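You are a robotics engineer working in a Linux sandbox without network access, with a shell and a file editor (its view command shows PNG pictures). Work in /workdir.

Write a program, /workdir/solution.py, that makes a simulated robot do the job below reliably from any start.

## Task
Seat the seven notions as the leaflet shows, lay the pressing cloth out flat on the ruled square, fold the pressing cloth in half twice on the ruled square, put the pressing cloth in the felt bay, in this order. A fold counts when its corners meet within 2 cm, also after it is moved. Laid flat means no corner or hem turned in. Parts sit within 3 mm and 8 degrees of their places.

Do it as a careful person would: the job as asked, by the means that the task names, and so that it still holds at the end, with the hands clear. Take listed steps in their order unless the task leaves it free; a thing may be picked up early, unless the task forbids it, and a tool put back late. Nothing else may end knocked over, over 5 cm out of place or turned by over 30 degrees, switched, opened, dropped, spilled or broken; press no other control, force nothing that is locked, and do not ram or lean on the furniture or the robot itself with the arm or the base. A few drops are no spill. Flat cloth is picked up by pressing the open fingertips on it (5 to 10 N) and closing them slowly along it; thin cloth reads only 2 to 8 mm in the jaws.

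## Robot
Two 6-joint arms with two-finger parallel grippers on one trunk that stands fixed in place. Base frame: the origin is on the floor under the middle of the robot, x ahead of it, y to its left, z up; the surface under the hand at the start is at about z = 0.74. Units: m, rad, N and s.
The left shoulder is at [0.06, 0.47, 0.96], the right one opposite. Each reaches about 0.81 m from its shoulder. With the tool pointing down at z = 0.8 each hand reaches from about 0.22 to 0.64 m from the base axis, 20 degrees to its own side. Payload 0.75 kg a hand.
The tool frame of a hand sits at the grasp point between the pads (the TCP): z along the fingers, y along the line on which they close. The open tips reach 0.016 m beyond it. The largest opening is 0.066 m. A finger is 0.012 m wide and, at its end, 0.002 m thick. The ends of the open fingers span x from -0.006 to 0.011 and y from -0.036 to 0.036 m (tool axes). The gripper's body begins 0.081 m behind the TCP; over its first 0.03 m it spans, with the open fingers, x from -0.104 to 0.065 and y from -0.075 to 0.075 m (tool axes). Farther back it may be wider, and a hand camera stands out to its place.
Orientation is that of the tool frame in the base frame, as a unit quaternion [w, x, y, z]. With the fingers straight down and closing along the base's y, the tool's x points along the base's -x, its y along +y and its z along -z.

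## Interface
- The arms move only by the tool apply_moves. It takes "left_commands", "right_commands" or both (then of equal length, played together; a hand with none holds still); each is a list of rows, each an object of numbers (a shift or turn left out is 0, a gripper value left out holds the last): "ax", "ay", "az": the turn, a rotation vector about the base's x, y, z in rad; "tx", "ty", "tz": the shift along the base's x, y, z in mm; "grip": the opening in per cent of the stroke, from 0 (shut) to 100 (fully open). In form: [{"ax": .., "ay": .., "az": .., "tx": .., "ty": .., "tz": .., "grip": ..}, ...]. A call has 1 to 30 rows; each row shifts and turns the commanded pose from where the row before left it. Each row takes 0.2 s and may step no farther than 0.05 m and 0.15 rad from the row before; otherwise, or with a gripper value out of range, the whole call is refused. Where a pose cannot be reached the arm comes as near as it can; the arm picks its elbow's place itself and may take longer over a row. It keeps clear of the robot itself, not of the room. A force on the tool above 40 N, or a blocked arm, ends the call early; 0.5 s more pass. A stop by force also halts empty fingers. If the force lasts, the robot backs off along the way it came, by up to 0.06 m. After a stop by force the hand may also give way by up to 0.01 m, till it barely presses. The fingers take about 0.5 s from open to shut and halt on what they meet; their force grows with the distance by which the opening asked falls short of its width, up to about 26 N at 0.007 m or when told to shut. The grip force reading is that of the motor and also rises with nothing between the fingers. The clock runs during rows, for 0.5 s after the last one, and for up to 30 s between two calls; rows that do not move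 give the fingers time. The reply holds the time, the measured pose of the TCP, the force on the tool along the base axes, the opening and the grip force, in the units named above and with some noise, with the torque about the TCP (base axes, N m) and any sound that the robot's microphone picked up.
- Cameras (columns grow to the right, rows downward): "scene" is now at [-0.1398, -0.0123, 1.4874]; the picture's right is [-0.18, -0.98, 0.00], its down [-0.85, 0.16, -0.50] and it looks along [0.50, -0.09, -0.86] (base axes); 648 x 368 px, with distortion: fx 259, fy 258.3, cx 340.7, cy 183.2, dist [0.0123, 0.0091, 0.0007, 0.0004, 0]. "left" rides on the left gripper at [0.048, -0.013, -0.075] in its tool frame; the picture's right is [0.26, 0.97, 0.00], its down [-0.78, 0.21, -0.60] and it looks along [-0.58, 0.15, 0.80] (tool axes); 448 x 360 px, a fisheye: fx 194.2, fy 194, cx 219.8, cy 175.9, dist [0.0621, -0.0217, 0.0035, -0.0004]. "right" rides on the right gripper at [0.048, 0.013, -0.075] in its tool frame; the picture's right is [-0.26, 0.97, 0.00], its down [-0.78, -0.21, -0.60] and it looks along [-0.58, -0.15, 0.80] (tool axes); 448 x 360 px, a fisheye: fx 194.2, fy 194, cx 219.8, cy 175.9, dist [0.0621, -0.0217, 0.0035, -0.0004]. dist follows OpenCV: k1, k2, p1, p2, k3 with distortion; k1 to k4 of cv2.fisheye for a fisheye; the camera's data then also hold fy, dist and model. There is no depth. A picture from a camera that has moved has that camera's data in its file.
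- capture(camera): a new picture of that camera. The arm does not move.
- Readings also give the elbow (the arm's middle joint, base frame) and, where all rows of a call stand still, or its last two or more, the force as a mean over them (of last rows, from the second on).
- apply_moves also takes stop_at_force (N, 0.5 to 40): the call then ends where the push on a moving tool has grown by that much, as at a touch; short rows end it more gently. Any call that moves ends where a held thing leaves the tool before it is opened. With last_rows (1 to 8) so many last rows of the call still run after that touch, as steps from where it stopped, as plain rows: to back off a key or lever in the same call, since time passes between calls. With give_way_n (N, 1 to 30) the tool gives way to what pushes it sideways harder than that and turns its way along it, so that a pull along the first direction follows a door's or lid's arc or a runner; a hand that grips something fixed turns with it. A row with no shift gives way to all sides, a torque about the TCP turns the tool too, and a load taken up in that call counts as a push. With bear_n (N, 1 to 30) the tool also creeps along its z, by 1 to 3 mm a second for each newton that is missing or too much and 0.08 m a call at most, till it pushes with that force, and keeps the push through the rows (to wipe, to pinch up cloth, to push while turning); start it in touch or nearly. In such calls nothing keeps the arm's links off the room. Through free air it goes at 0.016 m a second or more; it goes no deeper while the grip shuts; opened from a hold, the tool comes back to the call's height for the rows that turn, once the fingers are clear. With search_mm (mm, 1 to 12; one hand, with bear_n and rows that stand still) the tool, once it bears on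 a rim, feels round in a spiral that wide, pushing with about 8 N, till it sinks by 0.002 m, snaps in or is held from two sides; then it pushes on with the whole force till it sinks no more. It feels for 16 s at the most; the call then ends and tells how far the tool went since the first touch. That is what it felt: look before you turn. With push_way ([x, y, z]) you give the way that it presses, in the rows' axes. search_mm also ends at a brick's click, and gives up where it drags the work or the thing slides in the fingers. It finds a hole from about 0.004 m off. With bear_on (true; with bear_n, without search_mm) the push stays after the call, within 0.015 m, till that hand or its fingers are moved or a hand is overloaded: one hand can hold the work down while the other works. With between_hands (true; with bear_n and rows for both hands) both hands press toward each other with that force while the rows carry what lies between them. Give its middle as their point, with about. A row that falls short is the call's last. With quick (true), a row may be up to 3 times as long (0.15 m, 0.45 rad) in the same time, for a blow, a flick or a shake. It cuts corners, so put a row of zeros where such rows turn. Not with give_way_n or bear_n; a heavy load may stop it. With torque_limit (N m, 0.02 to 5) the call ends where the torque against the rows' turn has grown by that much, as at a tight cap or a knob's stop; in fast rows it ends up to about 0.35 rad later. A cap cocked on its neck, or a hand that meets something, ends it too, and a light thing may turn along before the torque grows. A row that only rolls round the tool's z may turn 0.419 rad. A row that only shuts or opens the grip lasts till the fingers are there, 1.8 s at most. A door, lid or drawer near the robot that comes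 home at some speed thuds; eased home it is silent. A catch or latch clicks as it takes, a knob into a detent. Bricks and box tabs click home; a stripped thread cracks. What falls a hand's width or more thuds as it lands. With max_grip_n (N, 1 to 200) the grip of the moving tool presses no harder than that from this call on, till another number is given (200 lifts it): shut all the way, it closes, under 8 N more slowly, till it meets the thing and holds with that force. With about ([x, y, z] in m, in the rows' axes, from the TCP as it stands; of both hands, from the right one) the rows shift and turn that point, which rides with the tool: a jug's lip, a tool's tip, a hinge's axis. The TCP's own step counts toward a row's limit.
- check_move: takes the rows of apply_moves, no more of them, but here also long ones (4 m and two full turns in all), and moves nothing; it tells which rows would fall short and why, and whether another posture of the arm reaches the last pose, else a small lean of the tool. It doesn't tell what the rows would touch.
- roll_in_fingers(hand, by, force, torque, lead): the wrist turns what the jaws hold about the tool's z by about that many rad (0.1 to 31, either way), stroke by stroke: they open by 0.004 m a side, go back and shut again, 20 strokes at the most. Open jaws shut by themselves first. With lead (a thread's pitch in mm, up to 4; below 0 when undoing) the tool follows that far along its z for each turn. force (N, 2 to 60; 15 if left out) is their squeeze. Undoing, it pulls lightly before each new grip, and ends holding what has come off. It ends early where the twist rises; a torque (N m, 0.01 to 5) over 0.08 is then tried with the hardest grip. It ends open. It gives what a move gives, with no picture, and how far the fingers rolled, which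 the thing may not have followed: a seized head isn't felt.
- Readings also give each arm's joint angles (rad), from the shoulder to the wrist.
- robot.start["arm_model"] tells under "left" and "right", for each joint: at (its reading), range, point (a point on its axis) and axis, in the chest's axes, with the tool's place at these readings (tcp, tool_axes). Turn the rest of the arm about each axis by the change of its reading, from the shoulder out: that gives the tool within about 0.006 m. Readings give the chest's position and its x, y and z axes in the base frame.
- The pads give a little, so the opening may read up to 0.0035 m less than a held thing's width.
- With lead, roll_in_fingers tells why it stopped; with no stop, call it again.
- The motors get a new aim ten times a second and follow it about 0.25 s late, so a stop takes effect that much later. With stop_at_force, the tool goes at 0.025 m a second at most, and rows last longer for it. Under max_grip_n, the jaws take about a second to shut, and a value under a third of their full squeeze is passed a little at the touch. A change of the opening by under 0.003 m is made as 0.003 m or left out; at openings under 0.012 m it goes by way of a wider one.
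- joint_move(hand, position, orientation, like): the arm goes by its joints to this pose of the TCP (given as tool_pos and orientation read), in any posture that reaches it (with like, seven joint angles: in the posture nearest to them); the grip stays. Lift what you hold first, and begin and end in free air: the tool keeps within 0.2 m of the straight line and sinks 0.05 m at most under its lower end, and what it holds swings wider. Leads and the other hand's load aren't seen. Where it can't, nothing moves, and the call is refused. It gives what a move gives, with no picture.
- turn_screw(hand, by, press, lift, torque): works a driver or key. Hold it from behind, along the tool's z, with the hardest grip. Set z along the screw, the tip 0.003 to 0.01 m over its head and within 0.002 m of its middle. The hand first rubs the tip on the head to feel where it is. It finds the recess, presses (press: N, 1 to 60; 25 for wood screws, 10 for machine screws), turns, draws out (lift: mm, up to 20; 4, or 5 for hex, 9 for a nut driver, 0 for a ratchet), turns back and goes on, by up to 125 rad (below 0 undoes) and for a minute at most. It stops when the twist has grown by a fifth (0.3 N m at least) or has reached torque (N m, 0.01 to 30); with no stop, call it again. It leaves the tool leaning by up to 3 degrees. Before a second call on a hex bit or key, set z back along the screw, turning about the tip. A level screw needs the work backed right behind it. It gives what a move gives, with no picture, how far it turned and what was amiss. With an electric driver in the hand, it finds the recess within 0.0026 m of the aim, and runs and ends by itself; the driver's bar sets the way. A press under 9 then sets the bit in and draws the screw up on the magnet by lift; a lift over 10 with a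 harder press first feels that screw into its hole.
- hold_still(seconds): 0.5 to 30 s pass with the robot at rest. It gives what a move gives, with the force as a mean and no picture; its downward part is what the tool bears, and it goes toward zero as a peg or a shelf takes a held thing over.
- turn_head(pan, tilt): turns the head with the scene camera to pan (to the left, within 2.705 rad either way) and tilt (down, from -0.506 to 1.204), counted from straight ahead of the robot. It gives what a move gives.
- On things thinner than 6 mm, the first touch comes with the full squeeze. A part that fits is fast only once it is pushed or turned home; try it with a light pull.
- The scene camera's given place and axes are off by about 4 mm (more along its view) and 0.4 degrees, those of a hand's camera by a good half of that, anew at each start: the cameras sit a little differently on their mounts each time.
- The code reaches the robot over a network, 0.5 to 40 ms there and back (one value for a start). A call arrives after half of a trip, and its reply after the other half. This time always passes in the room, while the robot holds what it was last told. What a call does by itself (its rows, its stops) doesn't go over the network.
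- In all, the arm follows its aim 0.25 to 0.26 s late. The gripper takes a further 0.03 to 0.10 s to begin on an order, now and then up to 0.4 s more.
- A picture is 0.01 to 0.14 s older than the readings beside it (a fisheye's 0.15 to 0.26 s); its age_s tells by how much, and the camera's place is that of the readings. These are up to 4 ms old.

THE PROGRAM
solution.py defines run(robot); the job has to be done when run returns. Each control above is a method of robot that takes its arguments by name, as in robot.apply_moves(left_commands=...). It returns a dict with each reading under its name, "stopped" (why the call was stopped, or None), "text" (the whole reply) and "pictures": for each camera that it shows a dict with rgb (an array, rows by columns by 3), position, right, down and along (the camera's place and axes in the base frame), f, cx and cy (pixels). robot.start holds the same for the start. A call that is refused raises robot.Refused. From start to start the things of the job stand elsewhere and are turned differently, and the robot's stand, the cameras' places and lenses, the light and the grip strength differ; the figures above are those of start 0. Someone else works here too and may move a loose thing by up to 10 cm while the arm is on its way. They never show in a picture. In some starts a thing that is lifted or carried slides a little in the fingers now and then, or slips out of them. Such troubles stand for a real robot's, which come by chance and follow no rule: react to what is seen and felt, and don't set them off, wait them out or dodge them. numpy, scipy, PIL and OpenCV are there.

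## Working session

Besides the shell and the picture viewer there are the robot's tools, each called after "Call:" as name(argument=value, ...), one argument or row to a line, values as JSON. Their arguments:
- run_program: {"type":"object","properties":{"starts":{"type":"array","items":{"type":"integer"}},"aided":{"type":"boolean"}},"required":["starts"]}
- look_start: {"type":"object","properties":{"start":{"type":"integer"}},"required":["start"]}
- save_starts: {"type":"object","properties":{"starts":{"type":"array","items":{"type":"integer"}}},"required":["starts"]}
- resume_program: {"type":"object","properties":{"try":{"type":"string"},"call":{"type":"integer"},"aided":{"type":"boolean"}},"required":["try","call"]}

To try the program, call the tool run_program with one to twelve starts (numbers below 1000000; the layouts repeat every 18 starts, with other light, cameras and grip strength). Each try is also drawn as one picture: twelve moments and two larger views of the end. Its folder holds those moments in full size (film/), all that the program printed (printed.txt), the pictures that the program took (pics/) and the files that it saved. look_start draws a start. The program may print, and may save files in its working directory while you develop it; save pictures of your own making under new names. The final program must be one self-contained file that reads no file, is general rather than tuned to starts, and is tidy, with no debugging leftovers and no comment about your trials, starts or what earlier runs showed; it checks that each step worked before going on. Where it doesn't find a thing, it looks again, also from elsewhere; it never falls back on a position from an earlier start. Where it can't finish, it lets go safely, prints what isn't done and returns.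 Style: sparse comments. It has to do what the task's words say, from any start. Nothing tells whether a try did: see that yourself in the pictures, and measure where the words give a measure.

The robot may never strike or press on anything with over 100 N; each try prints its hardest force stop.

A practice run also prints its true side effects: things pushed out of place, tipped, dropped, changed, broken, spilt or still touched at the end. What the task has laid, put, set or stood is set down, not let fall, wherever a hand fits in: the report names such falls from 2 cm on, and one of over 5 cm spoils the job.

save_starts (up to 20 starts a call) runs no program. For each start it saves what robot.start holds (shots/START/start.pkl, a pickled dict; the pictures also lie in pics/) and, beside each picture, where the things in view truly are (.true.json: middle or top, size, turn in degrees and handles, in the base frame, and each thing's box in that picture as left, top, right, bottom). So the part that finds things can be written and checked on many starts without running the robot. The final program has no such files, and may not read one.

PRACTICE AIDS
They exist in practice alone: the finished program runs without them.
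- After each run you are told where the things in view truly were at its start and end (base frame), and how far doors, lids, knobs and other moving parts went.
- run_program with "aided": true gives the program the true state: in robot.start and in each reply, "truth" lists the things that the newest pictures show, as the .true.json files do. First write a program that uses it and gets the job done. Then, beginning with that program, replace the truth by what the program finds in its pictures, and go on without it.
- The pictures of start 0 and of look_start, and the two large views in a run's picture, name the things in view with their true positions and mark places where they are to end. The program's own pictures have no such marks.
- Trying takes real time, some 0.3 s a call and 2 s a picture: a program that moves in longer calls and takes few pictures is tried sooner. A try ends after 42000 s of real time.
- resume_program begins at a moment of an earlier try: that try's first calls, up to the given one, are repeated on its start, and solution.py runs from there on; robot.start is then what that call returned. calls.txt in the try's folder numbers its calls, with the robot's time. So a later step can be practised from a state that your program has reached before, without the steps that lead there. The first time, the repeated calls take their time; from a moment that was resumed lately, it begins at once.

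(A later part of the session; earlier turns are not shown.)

View /workdir/view/a.png

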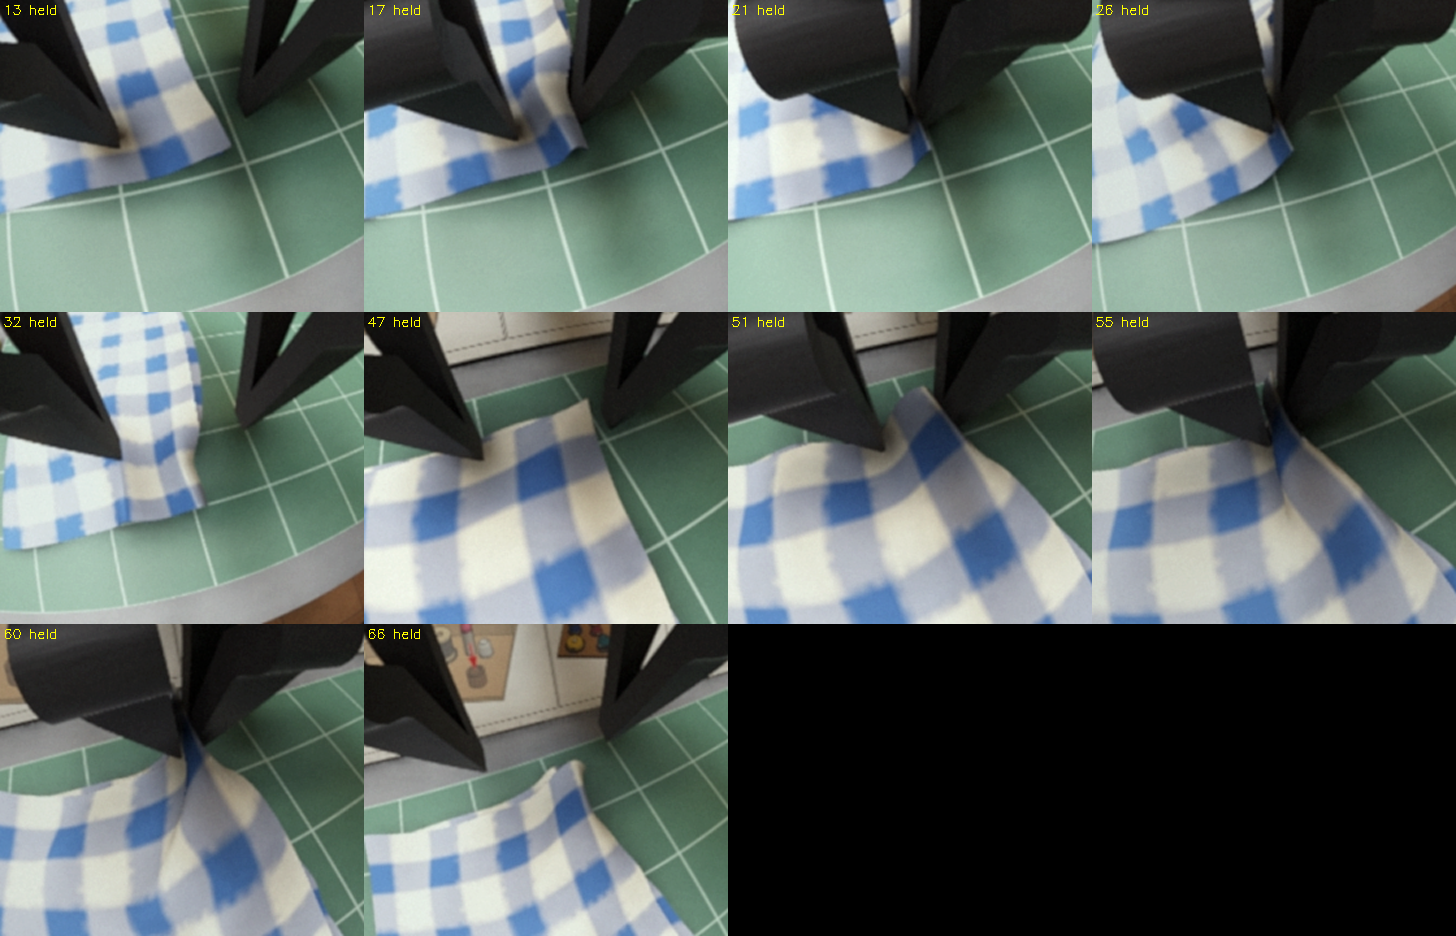

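```bash
cd /workdir && cat > e59.py <<'E'
K=dict(bite=0.057,out=0.009,side=0.014,extra=0.004,load=7,pace=0.004,shut=0.018,lean=0.9,deep=0.018,at=0.012,go=True,zin=0.002); K.update(Q)
def leaning(arm,tip,ah,page,lean,w=0.0):
    al=np.cross(ah,UP)*arm.side
    Rr=tool_axes(bearing(ah)+arm.side*page,lean*al[:2]); up=Rr[:,1]*np.sign(Rr[2,1])
    return Pose(tip+up*w/2-Rr@[0,0,TIP],Rr)
def body(robot):
    rig,L,R=resume(robot); m=rig.mat
    c=survey(rig).sheet(); brief("strip")
    ah=unit(c[3].p+c[2].p-c[0].p-c[1].p); al=np.cross(ah,UP)
    C=own(rig); C=C[np.argsort(C[:,0])]; ends={L:at_height(c[0].p,TABLE),R:at_height(C[:2].mean(0),TABLE)}
    W=K['bite']+K['out']
    def at(a,w,t): return touching(ends[a]+a.side*al*K['side']+ah*(K['bite']+K['extra']*t-w/2),bearing(a.side*al),0.33)
    first={a:at(a,W,0) for a in rig.arms}; print('apart',apart(first,W))
    hover(rig,first); [look_on_mat(rig,a) for a in rig.arms]
    press(rig,first,dict.fromkeys(first,W),K['load'])
    ws=np.linspace(W,K['shut'],int((W-K['shut'])/K['pace'])+1)[1:]
    rig.play({a:[at(a,w,1-w/W) for w in ws] for a in rig.arms},dict.fromkeys(first,ws),loads=K['load']); brief('arched'); [keep('held',rig.look(a)) for a in rig.arms]
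    rig.move({a:a.pose.shifted(UP*0.004) for a in rig.arms},0.004); rig.let_go(rig.arms,K['shut']+0.02,2); lift(rig,L,R); brief('off'); mark(rig,'arched')
    mid={a:ends[a]+ah*(K['bite']+K['extra']-K['at']) for a in rig.arms}
    def P_(a,d,z,w=0.04,lean=K['lean']): return leaning(a,mid[a]+a.side*al*d+UP*z,ah,0,lean,w)
    rig.move({a:[P_(a,-0.02,0.05),P_(a,-0.02,0.012)] for a in rig.arms},0.02,dict.fromkeys(first,0.04)); [keep('held',rig.look(a)) for a in rig.arms]
    if not K['go']: return
    rig.settle({a:P_(a,-0.012,K['zin']+0.002) for a in rig.arms},0.0015)
    rig.move({a:P_(a,K['deep'],K['zin']+0.002) for a in rig.arms},0.005); brief('in'); [keep('held',rig.look(a)) for a in rig.arms]
    ws=np.linspace(0.04,0,9)[1:]
    rig.play({a:[P_(a,K['deep'],0.004+(0.04-w)*0.15,w) for w in ws] for a in rig.arms},dict.fromkeys(first,ws)); rig.grip(dict.fromkeys(first,0.0)); brief('clamped'); [keep('held',rig.look(a)) for a in rig.arms]
    rig.move({a:P_(a,K['deep'],0.04,0,1.1) for a in rig.arms},0.008); brief('up'); gaps(rig); [keep('held',rig.look(a)) for a in rig.arms]; print([mm(tip_of(a)) for a in rig.arms]); mark(rig,'clamped')
E
./p.sh e59.py 088 'Q=dict()'
```

```text
(no output)
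```

Call:
resume_program(
  try="088_start3",
  call=284,
  aided=true,
)

```text
start 3: the program ran to its end; ended at 516 s after 52 calls; force stops 2, the hardest at 44 N; side effects: visit cloth is still touched; picture: runs/103_start3/film.png
truly, at the start (base frame, m): blue cotton reel middle [0.334, 0.115, 0.764], turned -46.0 degrees; red cotton reel middle [0.315, 0.236, 0.764], turned -20.0 degrees; black cotton reel middle [0.345, 0.179, 0.764], turned -22.0 degrees; tailors thimble middle [0.392, 0.263, 0.755], turned -48.0 degrees; round tape measure middle [0.455, 0.065, 0.751], turned -150.0 degrees; little pincushion middle [0.266, 0.125, 0.763], turned 104.0 degrees; chalk pen middle [0.252, 0.062, 0.776], turned -48.0 degrees; pressing cloth middle [0.52, 0.241, 0.756], its own corners [[0.473, 0.346, 0.741], [0.46, 0.2, 0.74], [0.578, 0.187, 0.741], [0.589, 0.336, 0.741]], 30% lying open; ruled square top [0.4, -0.18, 0.74], turned -90.0 degrees; felt bay top [0.475, -0.515, 0.748], turned -90.0 degrees; pink notions tray middle [0.312, 0.165, 0.746], turned -90.0 degrees; leaflet middle [0.701, -0.163, 0.873], turned -93.0 degrees; wooden fitting tray middle [0.41, -0.515, 0.758], turned -90.0 degrees
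truly, at the end (base frame, m): blue cotton reel middle [0.35, 0.122, 0.759], turned -48.0 degrees; red cotton reel middle [0.325, 0.255, 0.764], turned -19.0 degrees; black cotton reel middle [0.357, 0.199, 0.764], turned -20.0 degrees; tailors thimble middle [0.402, 0.284, 0.755], turned -46.0 degrees; round tape measure middle [0.44, 0.035, 0.751], turned 168.0 degrees; little pincushion middle [0.28, 0.142, 0.763], turned 106.0 degrees; chalk pen middle [0.268, 0.079, 0.776], turned -47.0 degrees; pressing cloth middle [0.406, -0.099, 0.751], its own corners [[0.559, -0.172, 0.746], [0.557, -0.161, 0.741], [0.263, -0.158, 0.741], [0.279, -0.168, 0.756]], 48% lying open; ruled square top [0.4, -0.18, 0.74], turned -90.0 degrees; pink notions tray middle [0.325, 0.184, 0.746], turned -88.0 degrees; wooden fitting tray middle [0.41, -0.515, 0.758], turned -90.0 degrees; leaflet middle [0.701, -0.163, 0.873], turned -93.0 degrees
4 strip [[170, 6, 6], [167, 16, 1], [-128, 7, 1], [-127, 3, 1]] top z 14 [0.0, 0.0]
apart -0.003275042222716469
   [call 13 stop] stopped in row 4 (left hand): the force on the tool passed its limit at 43 N (the readings are from after the stop) (hand on the other arm); the commanded pose is now the measured one []
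   [call 15 stop] stopped in row 3 (right hand): the force on the tool passed its limit at 44 N (the readings are from after the stop) (hand on the other arm); the commanded pose is now the measured one []
16 arched [[169, 7, 6], [167, 16, 1], [-119, 8, 0], [-117, 4, 1]] top z 13 [52.4, 51.0]
24 off [[167, 10, 6], [165, 19, 1], [-128, 6, 1], [-125, 5, 1]] top z 13 [37.7, 38.1]
== call 24 t 491.4 arched
35 in [[167, 10, 6], [165, 19, 1], [-125, 8, 1], [-123, 7, 1]] top z 19 [40.8, 41.1]
42 clamped [[166, 11, 6], [164, 20, 1], [-128, 11, 1], [-127, 9, 1]] top z 22 [2.0, 1.4]
48 up [[159, 8, 6], [157, 19, 1], [-137, 21, 1], [-121, 11, 16]] top z 47 [2.0, 1.4]
gaps {'01': (11, 12), '23': (19, 24)}
[[-95, 136, 37], [-80, 22, 39]]
== call 52 t 516.2 clamped
```

```bash
cd /workdir && python3 hw.py 103 held
```

```text
(no output)
```

View /workdir/view/a.png

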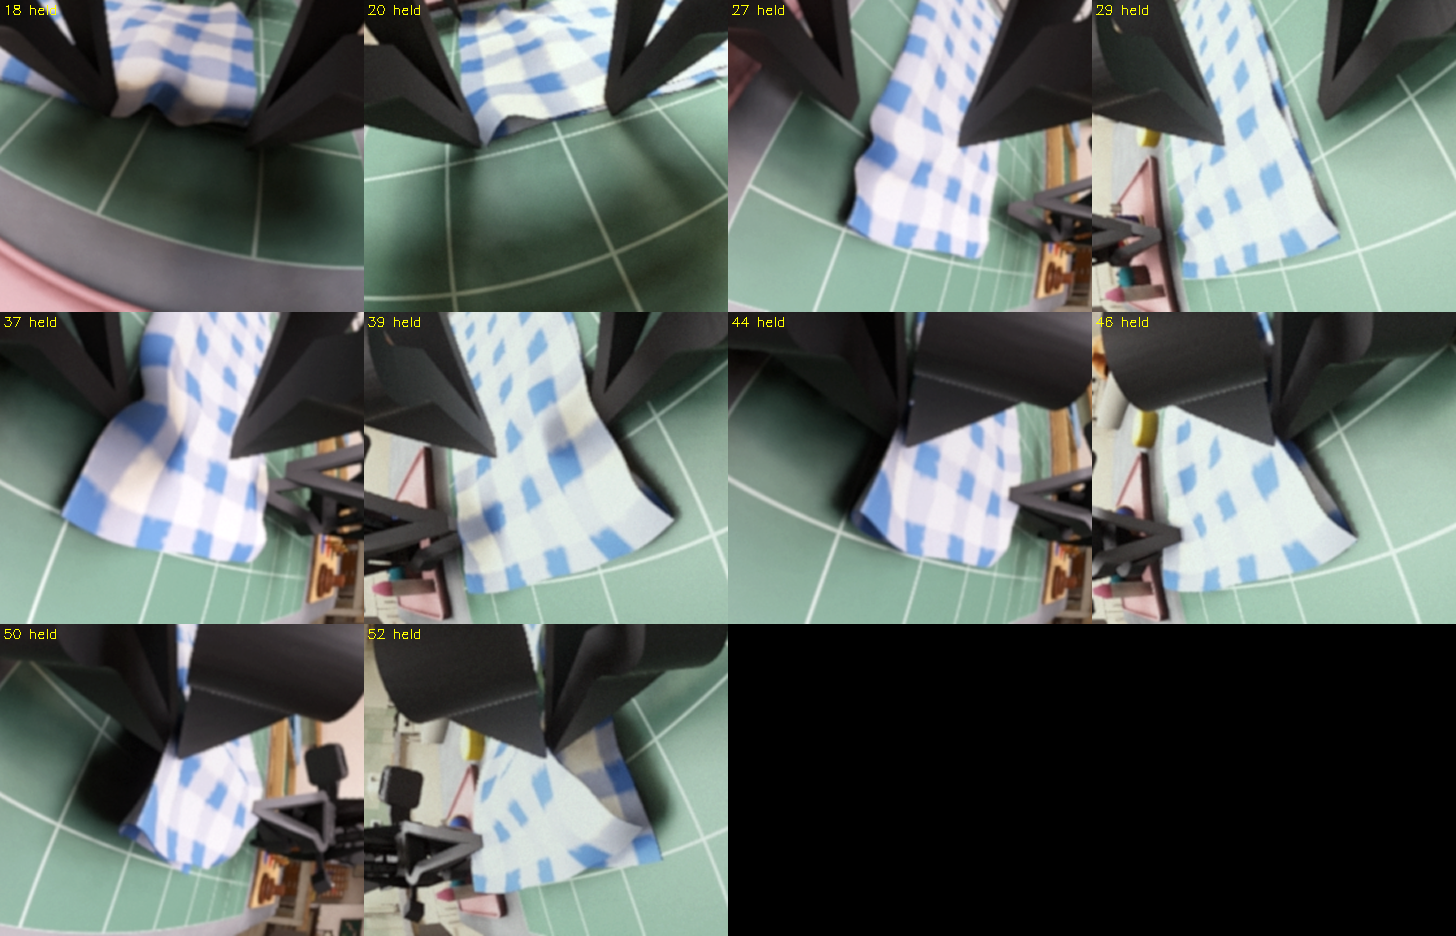

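```bash
cd /workdir && sed -i 's/bearing(a.side\*al),0.33)/bearing(a.side*al),K.get("tl",0.55))/' e59.py && ./p.sh e59.py 088 'Q=dict(at=0.018)'
```

```text
(no output)
```

Call:
resume_program(
  try="088_start3",
  call=284,
  aided=true,
)

```text
start 3: the program ran to its end; ended at 523 s after 52 calls; force stops 0; side effects: visit cloth is still touched; picture: runs/104_start3/film.png
truly, at the start (base frame, m): blue cotton reel middle [0.334, 0.115, 0.764], turned -46.0 degrees; red cotton reel middle [0.315, 0.236, 0.764], turned -20.0 degrees; black cotton reel middle [0.345, 0.179, 0.764], turned -22.0 degrees; tailors thimble middle [0.392, 0.263, 0.755], turned -48.0 degrees; round tape measure middle [0.455, 0.065, 0.751], turned -150.0 degrees; little pincushion middle [0.266, 0.125, 0.763], turned 104.0 degrees; chalk pen middle [0.252, 0.062, 0.776], turned -48.0 degrees; pressing cloth middle [0.52, 0.241, 0.756], its own corners [[0.473, 0.346, 0.741], [0.46, 0.2, 0.74], [0.578, 0.187, 0.741], [0.589, 0.336, 0.741]], 30% lying open; ruled square top [0.4, -0.18, 0.74], turned -90.0 degrees; felt bay top [0.475, -0.515, 0.748], turned -90.0 degrees; pink notions tray middle [0.312, 0.165, 0.746], turned -90.0 degrees; leaflet middle [0.701, -0.163, 0.873], turned -93.0 degrees; wooden fitting tray middle [0.41, -0.515, 0.758], turned -90.0 degrees
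truly, at the end (base frame, m): blue cotton reel middle [0.339, 0.128, 0.759], turned -26.0 degrees; red cotton reel middle [0.32, 0.258, 0.764], turned -20.0 degrees; black cotton reel middle [0.351, 0.202, 0.764], turned -21.0 degrees; tailors thimble middle [0.398, 0.286, 0.755], turned -48.0 degrees; round tape measure middle [0.44, 0.035, 0.751], turned 168.0 degrees; little pincushion middle [0.272, 0.151, 0.763], turned 105.0 degrees; chalk pen middle [0.264, 0.112, 0.752], turned -47.0 degrees; pressing cloth middle [0.407, -0.092, 0.749], its own corners [[0.559, -0.166, 0.746], [0.557, -0.157, 0.741], [0.267, -0.155, 0.748], [0.283, -0.169, 0.777]], 49% lying open; ruled square top [0.4, -0.18, 0.74], turned -90.0 degrees; pink notions tray middle [0.319, 0.19, 0.746], turned -89.0 degrees; wooden fitting tray middle [0.41, -0.515, 0.758], turned -90.0 degrees; leaflet middle [0.701, -0.163, 0.873], turned -93.0 degrees
4 strip [[170, 6, 6], [167, 16, 1], [-128, 7, 1], [-127, 3, 1]] top z 14 [0.0, 0.0]
apart 0.05419204916985051
16 arched [[171, 6, 6], [168, 16, 1], [-73, 12, 1], [-73, 7, 6]] top z 26 [16.3, 18.4]
24 off [[172, 6, 6], [170, 16, 1], [-107, 11, 11], [-112, 6, 13]] top z 18 [37.7, 37.7]
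== call 24 t 496.5 arched
35 in [[172, 6, 6], [170, 16, 1], [-100, 14, 9], [-103, 10, 8]] top z 18 [40.5, 40.8]
42 clamped [[171, 6, 6], [169, 16, 1], [-113, 13, 8], [-114, 5, 10]] top z 28 [8.8, 1.4]
48 up [[159, 14, 6], [157, 23, 1], [-132, 24, 8], [-117, 11, 36]] top z 47 [8.8, 1.4]
gaps {'01': (9, 10), '23': (20, 34)}
[[-114, 137, 29], [-89, 25, 38]]
== call 52 t 522.8 clamped
```

```bash
cd /workdir && python3 hw.py 104 held
```

```text
(no output)
```

View /workdir/view/a.png

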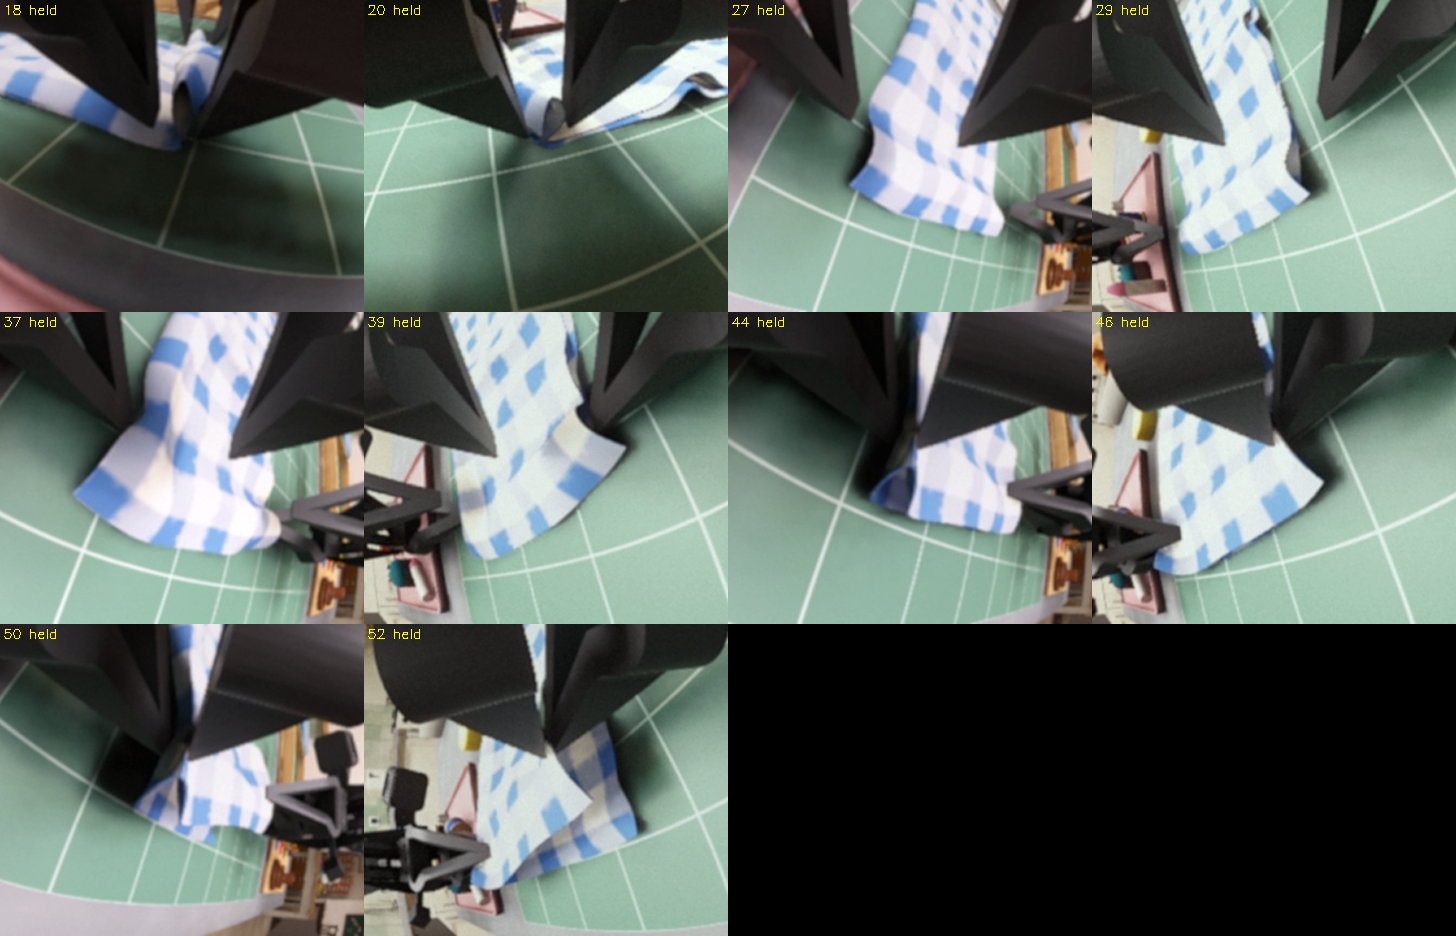

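```bash
cd /workdir && cat > e60.py <<'E'
K=dict(lean=0.9,deep=0.016,at=0.02,zin=0.001,W=0.04,arc=0.1,short=0.0,zend=0.014,endlean=0.95,go=True); K.update(Q)
def leaning(arm,tip,ah,page,lean,w=0.0):
    al=np.cross(ah,UP)*arm.side
    Rr=tool_axes(bearing(ah)+arm.side*page,lean*al[:2]); up=Rr[:,1]*np.sign(Rr[2,1])
    return Pose(tip+up*w/2-Rr@[0,0,TIP],Rr)
def body(robot):
    rig,L,R=resume(robot); m=rig.mat
    c=survey(rig).sheet(); brief("strip"); print([(mm(k.p),mm(k.tip)) for k in c])
    ah=unit(c[3].p+c[2].p-c[0].p-c[1].p); al=np.cross(ah,UP)
    C=own(rig); C=C[np.argsort(C[:,0])]; ends={R:at_height(C[:2].mean(0),TABLE)}; ends[L]=ends[R]-al*((ends[R]-c[0].p)@al)
    W=K['W']
    def P_(a,x,d,z,w=W,lean=K['lean']): return leaning(a,ends[a]+ah*x+a.side*al*d+UP*z,ah,0,lean,w)
    hover(rig,{a:P_(a,-0.012,-0.01,0.0) for a in rig.arms},W); [look_on_mat(rig,a) for a in rig.arms]
    rig.move({a:P_(a,-0.012,-0.008,0.006) for a in rig.arms},0.02); rig.settle({a:P_(a,-0.012,-0.008,0.004) for a in rig.arms},0.0015); [keep('held',rig.look(a)) for a in rig.arms]
    rig.play({a:[P_(a,-0.012,-0.008,0.002)]+[P_(a,-0.012+(K['at']+0.012)*t,-0.008+(K['deep']+0.008)*min(1,1.3*t),K['zin']) for t in np.linspace(0,1,10)] for a in rig.arms},loads=1.5); brief('in'); [keep('held',rig.look(a)) for a in rig.arms]
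    ws=np.linspace(W,0,9)[1:]
    rig.play({a:[P_(a,K['at'],K['deep'],0.003+(W-w)*0.15,w) for w in ws] for a in rig.arms},dict.fromkeys(ends,ws)); rig.grip(dict.fromkeys(ends,0.0)); brief('clamped')
    rig.move({a:P_(a,K['at'],K['deep'],0.03,0,1.0) for a in rig.arms},0.008); brief('up'); gaps(rig); [keep('held',rig.look(a)) for a in rig.arms]; print([mm(tip_of(a)) for a in rig.arms]); mark(rig,'clamped')
    if not K['go'] or not all(holds_cloth(a) for a in rig.arms): return
    start={a:at_height(tip_of(a),TABLE) for a in rig.arms}; C=own(rig); C=C[np.argsort(C[:,0])]
    ear=length((C[:2].mean(0)-start[R])@ah); print('ear',ear)
    def goal():
        C=own(rig); C=C[np.argsort(C[:,2])][:2]; g=at_height(C.mean(0),TABLE)-ah*(K['at']+0.003+K['short'])-al*K['deep']
        return {R:g,L:g+start[L]-start[R]}
    end={a:start[a]+ah*0.25 for a in rig.arms}
    def at(a,th):
        t=(1-np.cos(th))/2
        return leaning(a,start[a]+(end[a]-start[a])*t+UP*(0.03+(K['zend']-0.03)*t+(K['arc']-0.02)*np.sin(th)),ah,th,1.0+(K['endlean']-1)*t+0.2*np.sin(th))
    rig.play({a:[at(a,th) for th in np.linspace(0,0.6*np.pi,29)[1:]] for a in rig.arms}); brief('top'); keep('held',rig.look(R))
    end=goal()
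    rig.play({a:[at(a,th) for th in np.linspace(0.6*np.pi,np.pi,21)[1:]] for a in rig.arms}); brief('down'); gaps(rig); [keep('held',rig.look(a)) for a in rig.arms]; mark(rig,'down')
    rig.let_go(rig.arms,0.01,2); rig.move({a:[a.pose.shifted(-a.side*al*0.03),a.pose.shifted(-a.side*al*0.04+UP*0.06)] for a in rig.arms},0.008); brief('out'); gaps(rig); mark(rig,'out')
    [keep('held',rig.look(a)) for a in rig.arms]
E
./p.sh e60.py 104 'Q=dict()'
```

```text
(no output)
```

Call:
resume_program(
  try="104_start3",
  call=308,
  aided=true,
)

```text
start 3: the program ran to its end; ended at 526 s after 31 calls; force stops 1, the hardest at 48 N; side effects: visit cloth is still touched; picture: runs/105_start3/film.png
truly, at the start (base frame, m): blue cotton reel middle [0.334, 0.115, 0.764], turned -46.0 degrees; red cotton reel middle [0.315, 0.236, 0.764], turned -20.0 degrees; black cotton reel middle [0.345, 0.179, 0.764], turned -22.0 degrees; tailors thimble middle [0.392, 0.263, 0.755], turned -48.0 degrees; round tape measure middle [0.455, 0.065, 0.751], turned -150.0 degrees; little pincushion middle [0.266, 0.125, 0.763], turned 104.0 degrees; chalk pen middle [0.252, 0.062, 0.776], turned -48.0 degrees; pressing cloth middle [0.52, 0.241, 0.756], its own corners [[0.473, 0.346, 0.741], [0.46, 0.2, 0.74], [0.578, 0.187, 0.741], [0.589, 0.336, 0.741]], 30% lying open; ruled square top [0.4, -0.18, 0.74], turned -90.0 degrees; felt bay top [0.475, -0.515, 0.748], turned -90.0 degrees; pink notions tray middle [0.312, 0.165, 0.746], turned -90.0 degrees; leaflet middle [0.701, -0.163, 0.873], turned -93.0 degrees; wooden fitting tray middle [0.41, -0.515, 0.758], turned -90.0 degrees
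truly, at the end (base frame, m): blue cotton reel middle [0.334, 0.115, 0.764], turned -46.0 degrees; red cotton reel middle [0.315, 0.236, 0.764], turned -20.0 degrees; black cotton reel middle [0.345, 0.179, 0.764], turned -22.0 degrees; tailors thimble middle [0.392, 0.263, 0.755], turned -48.0 degrees; round tape measure middle [0.44, 0.035, 0.751], turned 168.0 degrees; little pincushion middle [0.266, 0.128, 0.763], turned 103.0 degrees; chalk pen middle [0.245, 0.085, 0.752], turned 16.0 degrees; pressing cloth middle [0.422, -0.101, 0.747], its own corners [[0.572, -0.174, 0.746], [0.57, -0.164, 0.741], [0.312, -0.162, 0.772], [0.289, -0.171, 0.776]], 48% lying open; ruled square top [0.4, -0.18, 0.74], turned -90.0 degrees; pink notions tray middle [0.312, 0.165, 0.746], turned -90.0 degrees; wooden fitting tray middle [0.41, -0.515, 0.758], turned -90.0 degrees; leaflet middle [0.701, -0.163, 0.873], turned -93.0 degrees
Traceback (most recent call last):
  File "solution.py", line 1901, in devrun
    try: body(SPY)
         ~~~~^^^^^
  File "solution.py", line 2037, in body
    ear=length((C[:2].mean(0)-start[R])@ah); print('ear',ear)
  File "solution.py", line 25, in length
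    return np.linalg.norm(v, axis=-1)
           ~~~~~~~~~~~~~~^^^^^^^^^^^^
numpy.exceptions.AxisError: axis -1 is out of bounds for array of dimension 0
```

```bash
cd /workdir && ./v2.sh 105 3: held
```

```text
(no output)
```

View /workdir/view/a.png

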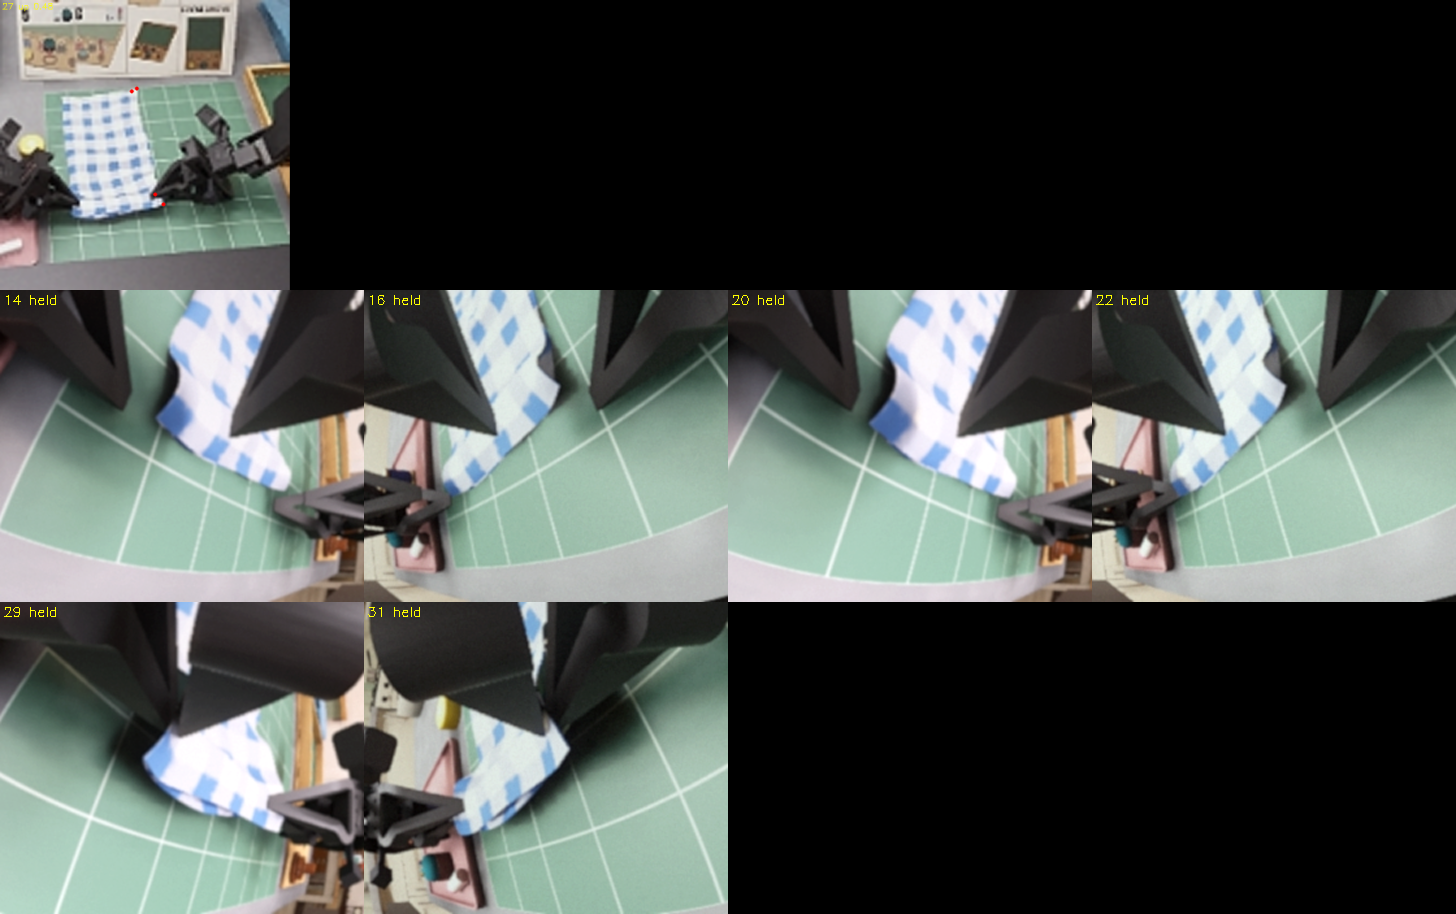

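```bash
cd /workdir && head -14 runs/105_start3/log.txt
```

```text
5 strip [[172, 6, 6], [170, 16, 1], [-107, 11, 11], [-112, 6, 13]] top z 18 [37.7, 37.7]
[([-130, 157, 1], [-119, 148, 1]), ([-110, 12, 1], [-106, 8, 1]), ([186, 9, 1], [173, 5, 1]), ([156, 156, 1], [169, 150, 1])]
   [call 17 stop] stopped in row 6 (right hand): the force on the tool passed its limit at 48 N (the readings are from after the stop); the commanded pose is now the measured one []
18 in [[172, 6, 6], [170, 16, 1], [-107, 11, 11], [-112, 6, 13]] top z 18 [40.5, 40.5]
25 clamped [[172, 6, 6], [170, 16, 1], [-89, 19, 11], [-112, 11, 17]] top z 19 [2.0, 3.4]
27 up [[172, 6, 6], [170, 16, 1], [-89, 18, 32], [-111, 9, 36]] top z 39 [2.0, 2.7]
gaps {'01': (10, 11), '23': (24, 24)}
[[-94, 141, 27], [-92, 24, 29]]
== call 31 t 526.1 clamped
Traceback (most recent call last):
  File "solution.py", line 1901, in devrun
    try: body(SPY)
         ~~~~^^^^^
  File "solution.py", line 2037, in body
```

```bash
cd /workdir && python3 - <<'E'
s=open('e60.py').read()
a=s.index("    hover(rig,{a:P_(a,-0.012"); b=s.index("    ws=np.linspace(W,0,9)")
s=s[:a]+"""    hover(rig,{a:P_(a,K['at'],-0.02,0.0) for a in rig.arms},W); [look_on_mat(rig,a) for a in rig.arms]
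    rig.move({a:P_(a,K['at'],-0.016,0.008) for a in rig.arms},0.02); rig.settle({a:P_(a,K['at'],-0.012,K['zin']) for a in rig.arms},0.001); [keep('held',rig.look(a)) for a in rig.arms]
    rig.move({a:P_(a,K['at'],K['deep'],K['zin']) for a in rig.arms},0.005); brief('in'); print([mm(a.pose([0,0,TIP])) for a in rig.arms]); [keep('held',rig.look(a)) for a in rig.arms]
"""+s[b:]
s=s.replace("ear=length((C[:2].mean(0)-start[R])@ah); print('ear',ear)","").replace("0.003+(W-w)*0.15","K['zin']+(W-w)*0.15")
open('e60.py','w').write(s)
E
./p.sh e60.py 104 'Q=dict(at=0.008,zin=0.003)'
```

```text
(no output)
```

Call:
resume_program(
  try="104_start3",
  call=308,
  aided=true,
)

```text
start 3: the program ran to its end; ended at 549 s after 51 calls; force stops 1, the hardest at 44 N; side effects: none; picture: runs/106_start3/film.png
truly, at the start (base frame, m): blue cotton reel middle [0.334, 0.115, 0.764], turned -46.0 degrees; red cotton reel middle [0.315, 0.236, 0.764], turned -20.0 degrees; black cotton reel middle [0.345, 0.179, 0.764], turned -22.0 degrees; tailors thimble middle [0.392, 0.263, 0.755], turned -48.0 degrees; round tape measure middle [0.455, 0.065, 0.751], turned -150.0 degrees; little pincushion middle [0.266, 0.125, 0.763], turned 104.0 degrees; chalk pen middle [0.252, 0.062, 0.776], turned -48.0 degrees; pressing cloth middle [0.52, 0.241, 0.756], its own corners [[0.473, 0.346, 0.741], [0.46, 0.2, 0.74], [0.578, 0.187, 0.741], [0.589, 0.336, 0.741]], 30% lying open; ruled square top [0.4, -0.18, 0.74], turned -90.0 degrees; felt bay top [0.475, -0.515, 0.748], turned -90.0 degrees; pink notions tray middle [0.312, 0.165, 0.746], turned -90.0 degrees; leaflet middle [0.701, -0.163, 0.873], turned -93.0 degrees; wooden fitting tray middle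 [0.41, -0.515, 0.758], turned -90.0 degrees
truly, at the end (base frame, m): blue cotton reel middle [0.343, 0.115, 0.764], turned -42.0 degrees; red cotton reel middle [0.315, 0.236, 0.764], turned -20.0 degrees; black cotton reel middle [0.345, 0.179, 0.764], turned -22.0 degrees; tailors thimble middle [0.392, 0.263, 0.755], turned -48.0 degrees; round tape measure middle [0.44, 0.035, 0.751], turned 168.0 degrees; little pincushion middle [0.266, 0.125, 0.763], turned 104.0 degrees; chalk pen middle [0.252, 0.062, 0.776], turned -50.0 degrees; pressing cloth middle [0.5, -0.102, 0.744], its own corners [[0.573, -0.173, 0.744], [0.569, -0.165, 0.741], [0.559, -0.175, 0.746], [0.574, -0.177, 0.746]], 27% lying open; ruled square top [0.4, -0.18, 0.74], turned -90.0 degrees; felt bay top [0.475, -0.515, 0.748], turned -90.0 degrees; leaflet middle [0.701, -0.163, 0.873], turned -93.0 degrees; mending basket middle [0.745, 0.215, 0.767], turned -90.0 degrees; pink notions tray middle [0.312, 0.165, 0.746], turned -90.0 degrees; patched orange t-shirt middle [0.756, 0.221, 0.778], its own corners (two of the hem, then the upper outer ends) [[0.786, 0.198, 0.745], [0.728, 0.209, 0.745], [0.661, 0.188, 0.745], [0.806, 0.264, 0.745]], the middle of its top edge [0.721, 0.225, 0.804], 17% lying open; wooden fitting tray middle [0.41, -0.515, 0.758], turned -90.0 degrees; folded blue t-shirt middle [0.705, -0.57, 0.771], turned -89.0 degrees
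5 strip [[172, 6, 6], [170, 16, 1], [-107, 11, 11], [-112, 6, 13]] top z 18 [37.7, 37.7]
[([-130, 157, 1], [-119, 147, 1]), ([-110, 13, 1], [-105, 7, 1]), ([184, 10, 1], [173, 5, 1]), ([156, 155, 1], [169, 150, 1])]
   [call 20 stop] stopped in row 5 (right hand): the force on the tool passed its limit at 44 N (the readings are from after the stop); the commanded pose is now the measured one []
21 in [[172, 6, 6], [170, 16, 1], [-107, 11, 11], [-112, 6, 13]] top z 18 [40.5, 40.5]
[[-95, 144, 18], [-97, 14, 18]]
28 clamped [[172, 6, 6], [170, 16, 1], [-113, 20, 11], [-114, 7, 21]] top z 21 [2.0, 2.0]
30 up [[172, 6, 6], [170, 16, 1], [-112, 19, 31], [-113, 5, 39]] top z 39 [2.0, 1.7]
gaps {'01': (10, 11), '23': (14, 16)}
[[-104, 143, 27], [-105, 24, 29]]
== call 34 t 527.6 clamped
36 top [[172, 6, 6], [169, 16, 1], [61, 20, 100], [60, 5, 105]] top z 112 [2.0, 1.7]
   [call 39 stop] None ['left hand out of reach, approached as far as the arm can: row 13 (row 13: joint 2 at its end (1 is at the shoulder); short by 0.006 m and 0.052 rad)']
40 down [[172, 7, 7], [169, 16, 1], [154, 25, 51], [152, 11, 59]] top z 64 [2.0, 1.7]
gaps {'01': (9, 11), '02': (25, 51), '03': (20, 56), '12': (17, 53), '13': (18, 61), '23': (14, 16)}
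== call 44 t 540.3 down
47 out [[173, 7, 4], [169, 15, 1], [159, 5, 6], [174, 3, 6]] top z 20 [10.2, 10.5]
gaps {'01': (9, 9), '02': (14, 14), '03': (4, 5), '12': (14, 15), '13': (13, 14), '23': (15, 15)}
== call 47 t 546.5 out
```

```bash
cd /workdir && ./v2.sh 106 3: held
```

```text
(no output)
```

View /workdir/view/a.png

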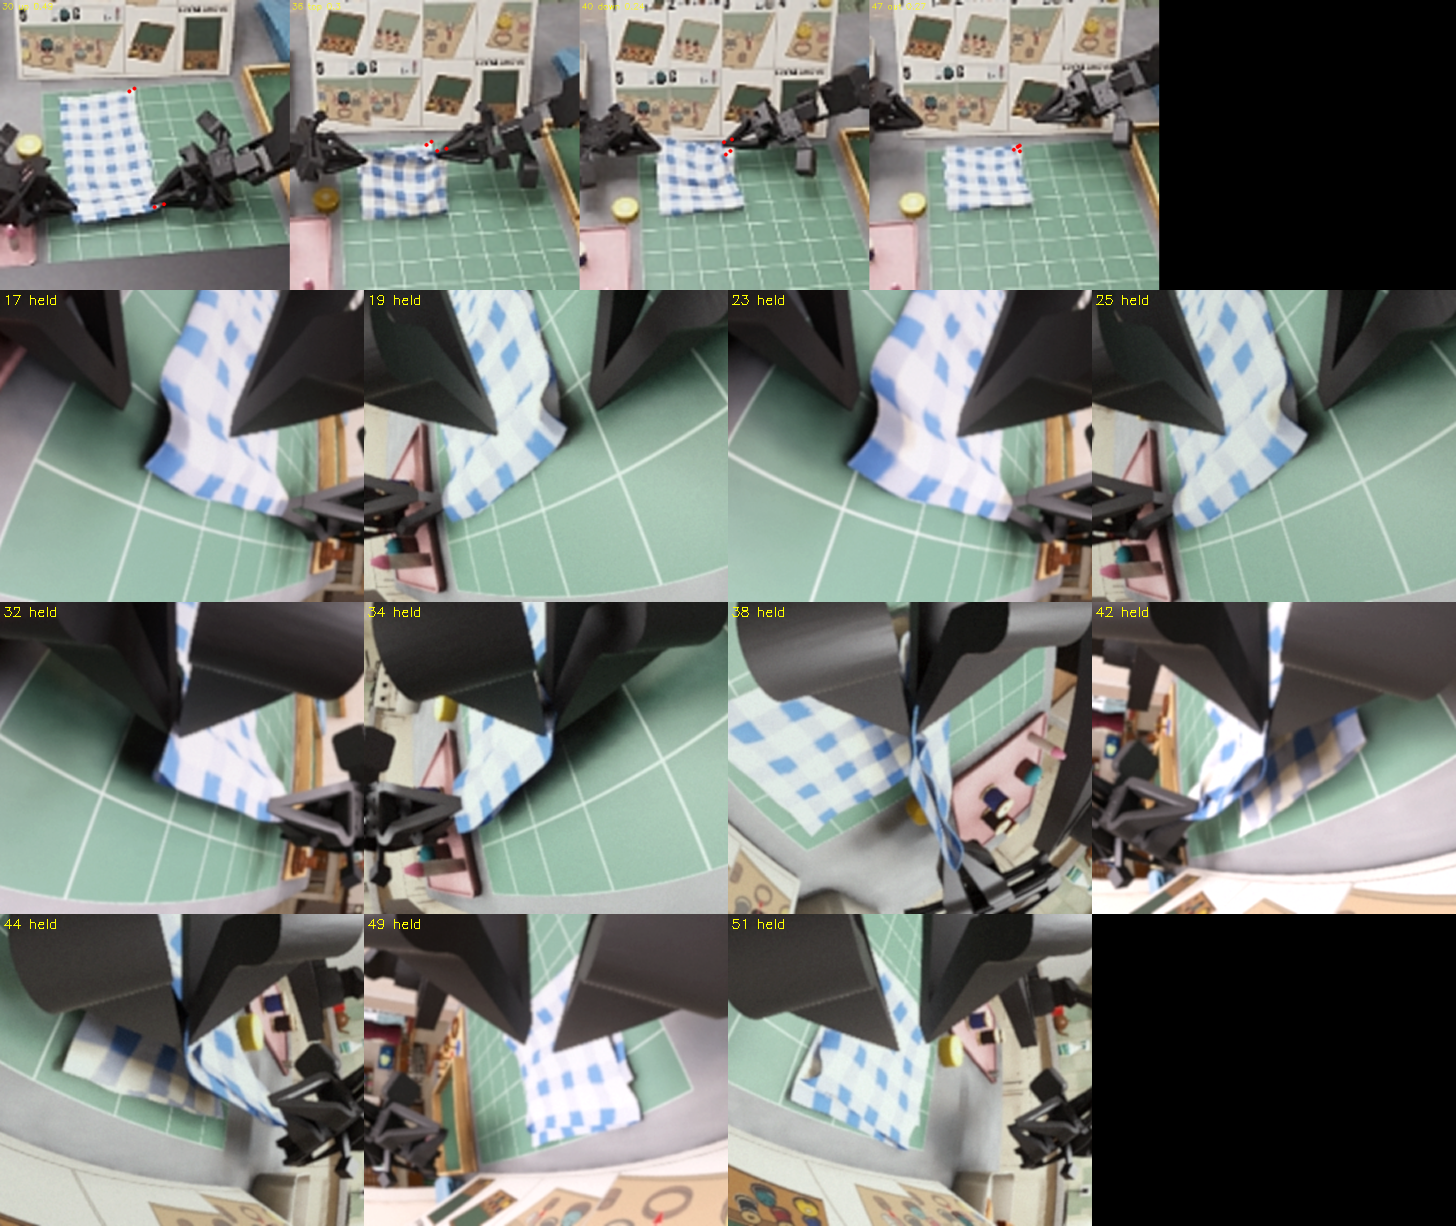

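```bash
cd /workdir && cat src/e_tray_sight.py | head -24; grep -n "def tray_solids" -A14 src/f_notions.py; cat > e61.py <<'E'
K=dict(bite=0.044,out=0.012,side=0.065,extra=0.004,load=8,pace=0.004,x0=0.085,x1=-0.06); K.update(Q)
def body(robot):
    rig,L,R=resume(robot); m=rig.mat
    c=survey(rig).sheet(); brief("stack"); print([(mm(k.p),mm(k.tip)) for k in c]); gaps(rig)
    ah=unit(c[3].p+c[2].p-c[0].p-c[1].p); inw=np.cross(UP,ah)
    hem=at_height(c[2].p+unit(c[1].p-c[2].p)*K['side'],TABLE); W=K['bite']+K['out']
    def at(w,t): return touching(hem+inw*(K['bite']+K['extra']*t-w/2),bearing(ah),-0.1)
    print('clear',clearance(at(W,0),W,surroundings(rig)))
    hover(rig,{R:at(W,0)}); look_on_mat(rig,R)
    press(rig,{R:at(W,0)},{R:W},K['load']); keep('held',rig.look(R))
    ws=np.linspace(W,0,int(W/K['pace'])+1)[1:]
    rig.play({R:[at(w,1-w/W) for w in ws]},{R:ws},loads=K['load']); rig.grip({R:0.0}); brief('shut'); keep('held',rig.look(R))
    p0=at(0,1); rig.move({R:[p0.shifted(UP*0.03),p0.shifted(UP*0.2+inw*0.05)]},0.012); brief('up'); gaps(rig); keep('held',rig.look(R)); mark(rig,'up')
    bay=np.array(SPY.truth['felt bay']['top'])-SPY.truth['ruled square']['top']+m.p; dx=(c[1].p+c[2].p-2*hem)@ah/2
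    def to(y,z): Rr=tool_axes(0.0); return Pose(bay+[-dx,y,z]-Rr@[0,0,TIP],Rr)
    rig.move({R:[to(K['x0'],0.2),to(K['x0'],0.15)]},0.018); rig.pause(1.0); brief('over'); keep('held',rig.look(R))
    path=[(0.3,0.118),(0.5,0.098),(0.7,0.065),(0.88,0.03),(1,0.008)]
    rig.move({R:[to(K['x0']+(K['x1']-K['x0'])*t,z) for t,z in path]},0.01); brief('down'); keep('held',rig.look(R))
    rig.let_go([R],0.045,5); lift(rig,R,by=0.08); keep('held',rig.look(R)); rig.park(R); brief('laid'); gaps(rig); mark(rig,'stowed')
E
python3 - <<'E'
import pickle
L,S=pickle.load(open('/workdir/runs/106_start3/log.pkl','rb')); print(list(S))
E
./p.sh e61.py 106 'Q=dict()'
```

```text
BOARD = 0.008


class Turned:
    """A round shape, given by pairs of radius and height in mm."""

    def __init__(self, *profile, dark=False):
        self.dark, (self.radius, self.height) = dark, np.max(profile, 0) / 1e3
        self.points = np.concatenate([circle([0, 0, z], r, 48)[0] for r, z in profile]) / 1e3

    def outline(self, pose, eye, spacing=0.003):
        """Points and directions along its silhouette, which has the shape on its right."""
        points = pose(self.points)
        axis = unit(points.mean(0) - eye)
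        across = unit(np.cross(axis, [0.6, 0.8, 0.1]))
        flat = (points - eye) @ np.c_[across, np.cross(axis, across)] * (length(points.mean(0) - eye) / ((points - eye) @ axis))[:, None]
        loop = cv2.convexHull((1e3 * flat).astype(np.float32), returnPoints=False)[:, 0]
        loop = np.r_[loop, loop[0]]
        marks = np.r_[0, np.cumsum(length(np.diff(flat[loop], axis=0)))]
        count = max(12, int(marks[-1] / spacing))
        places = np.interp((np.arange(count) + 0.5) / count * marks[-1], marks, np.arange(len(marks)))
        a, b = points[loop[places.astype(int)]], points[loop[places.astype(int) + 1]]
        return a + (b - a) * (places % 1)[:, None], unit(b - a)

11:def tray_solids(tray, notions):
12-    """The tray's walls and the things that stand on its board."""
13-    x, y = BAY_SIZE / 2
14-    walls = [([-x - 0.007, -y - 0.007], [-x, y + 0.007]), ([x, -y - 0.007], [x + 0.007, y + 0.007]),
15-             ([-x, -y - 0.007], [x, -y]), ([-x, y], [x, y + 0.007])]
16-    solids = [Solid(tray, BAY + np.r_[low, -BOARD], BAY + np.r_[high, 0.028]) for low, high in walls]
17-    for notion in notions:
18-        empty = (notion.radius + 0.005 if notion.ringed else 0.006, notion.entry)
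19-        solids.append(post(tray(notion.seat), *((notion.radius + 0.003, notion.height) if notion.seated else empty)))
20-    return solids
21-
22-
23-def loose(notions):
24-    return [notion for notion in notions if not notion.seated and notion.pose is not None]
25-
[34, 44, 47]
```

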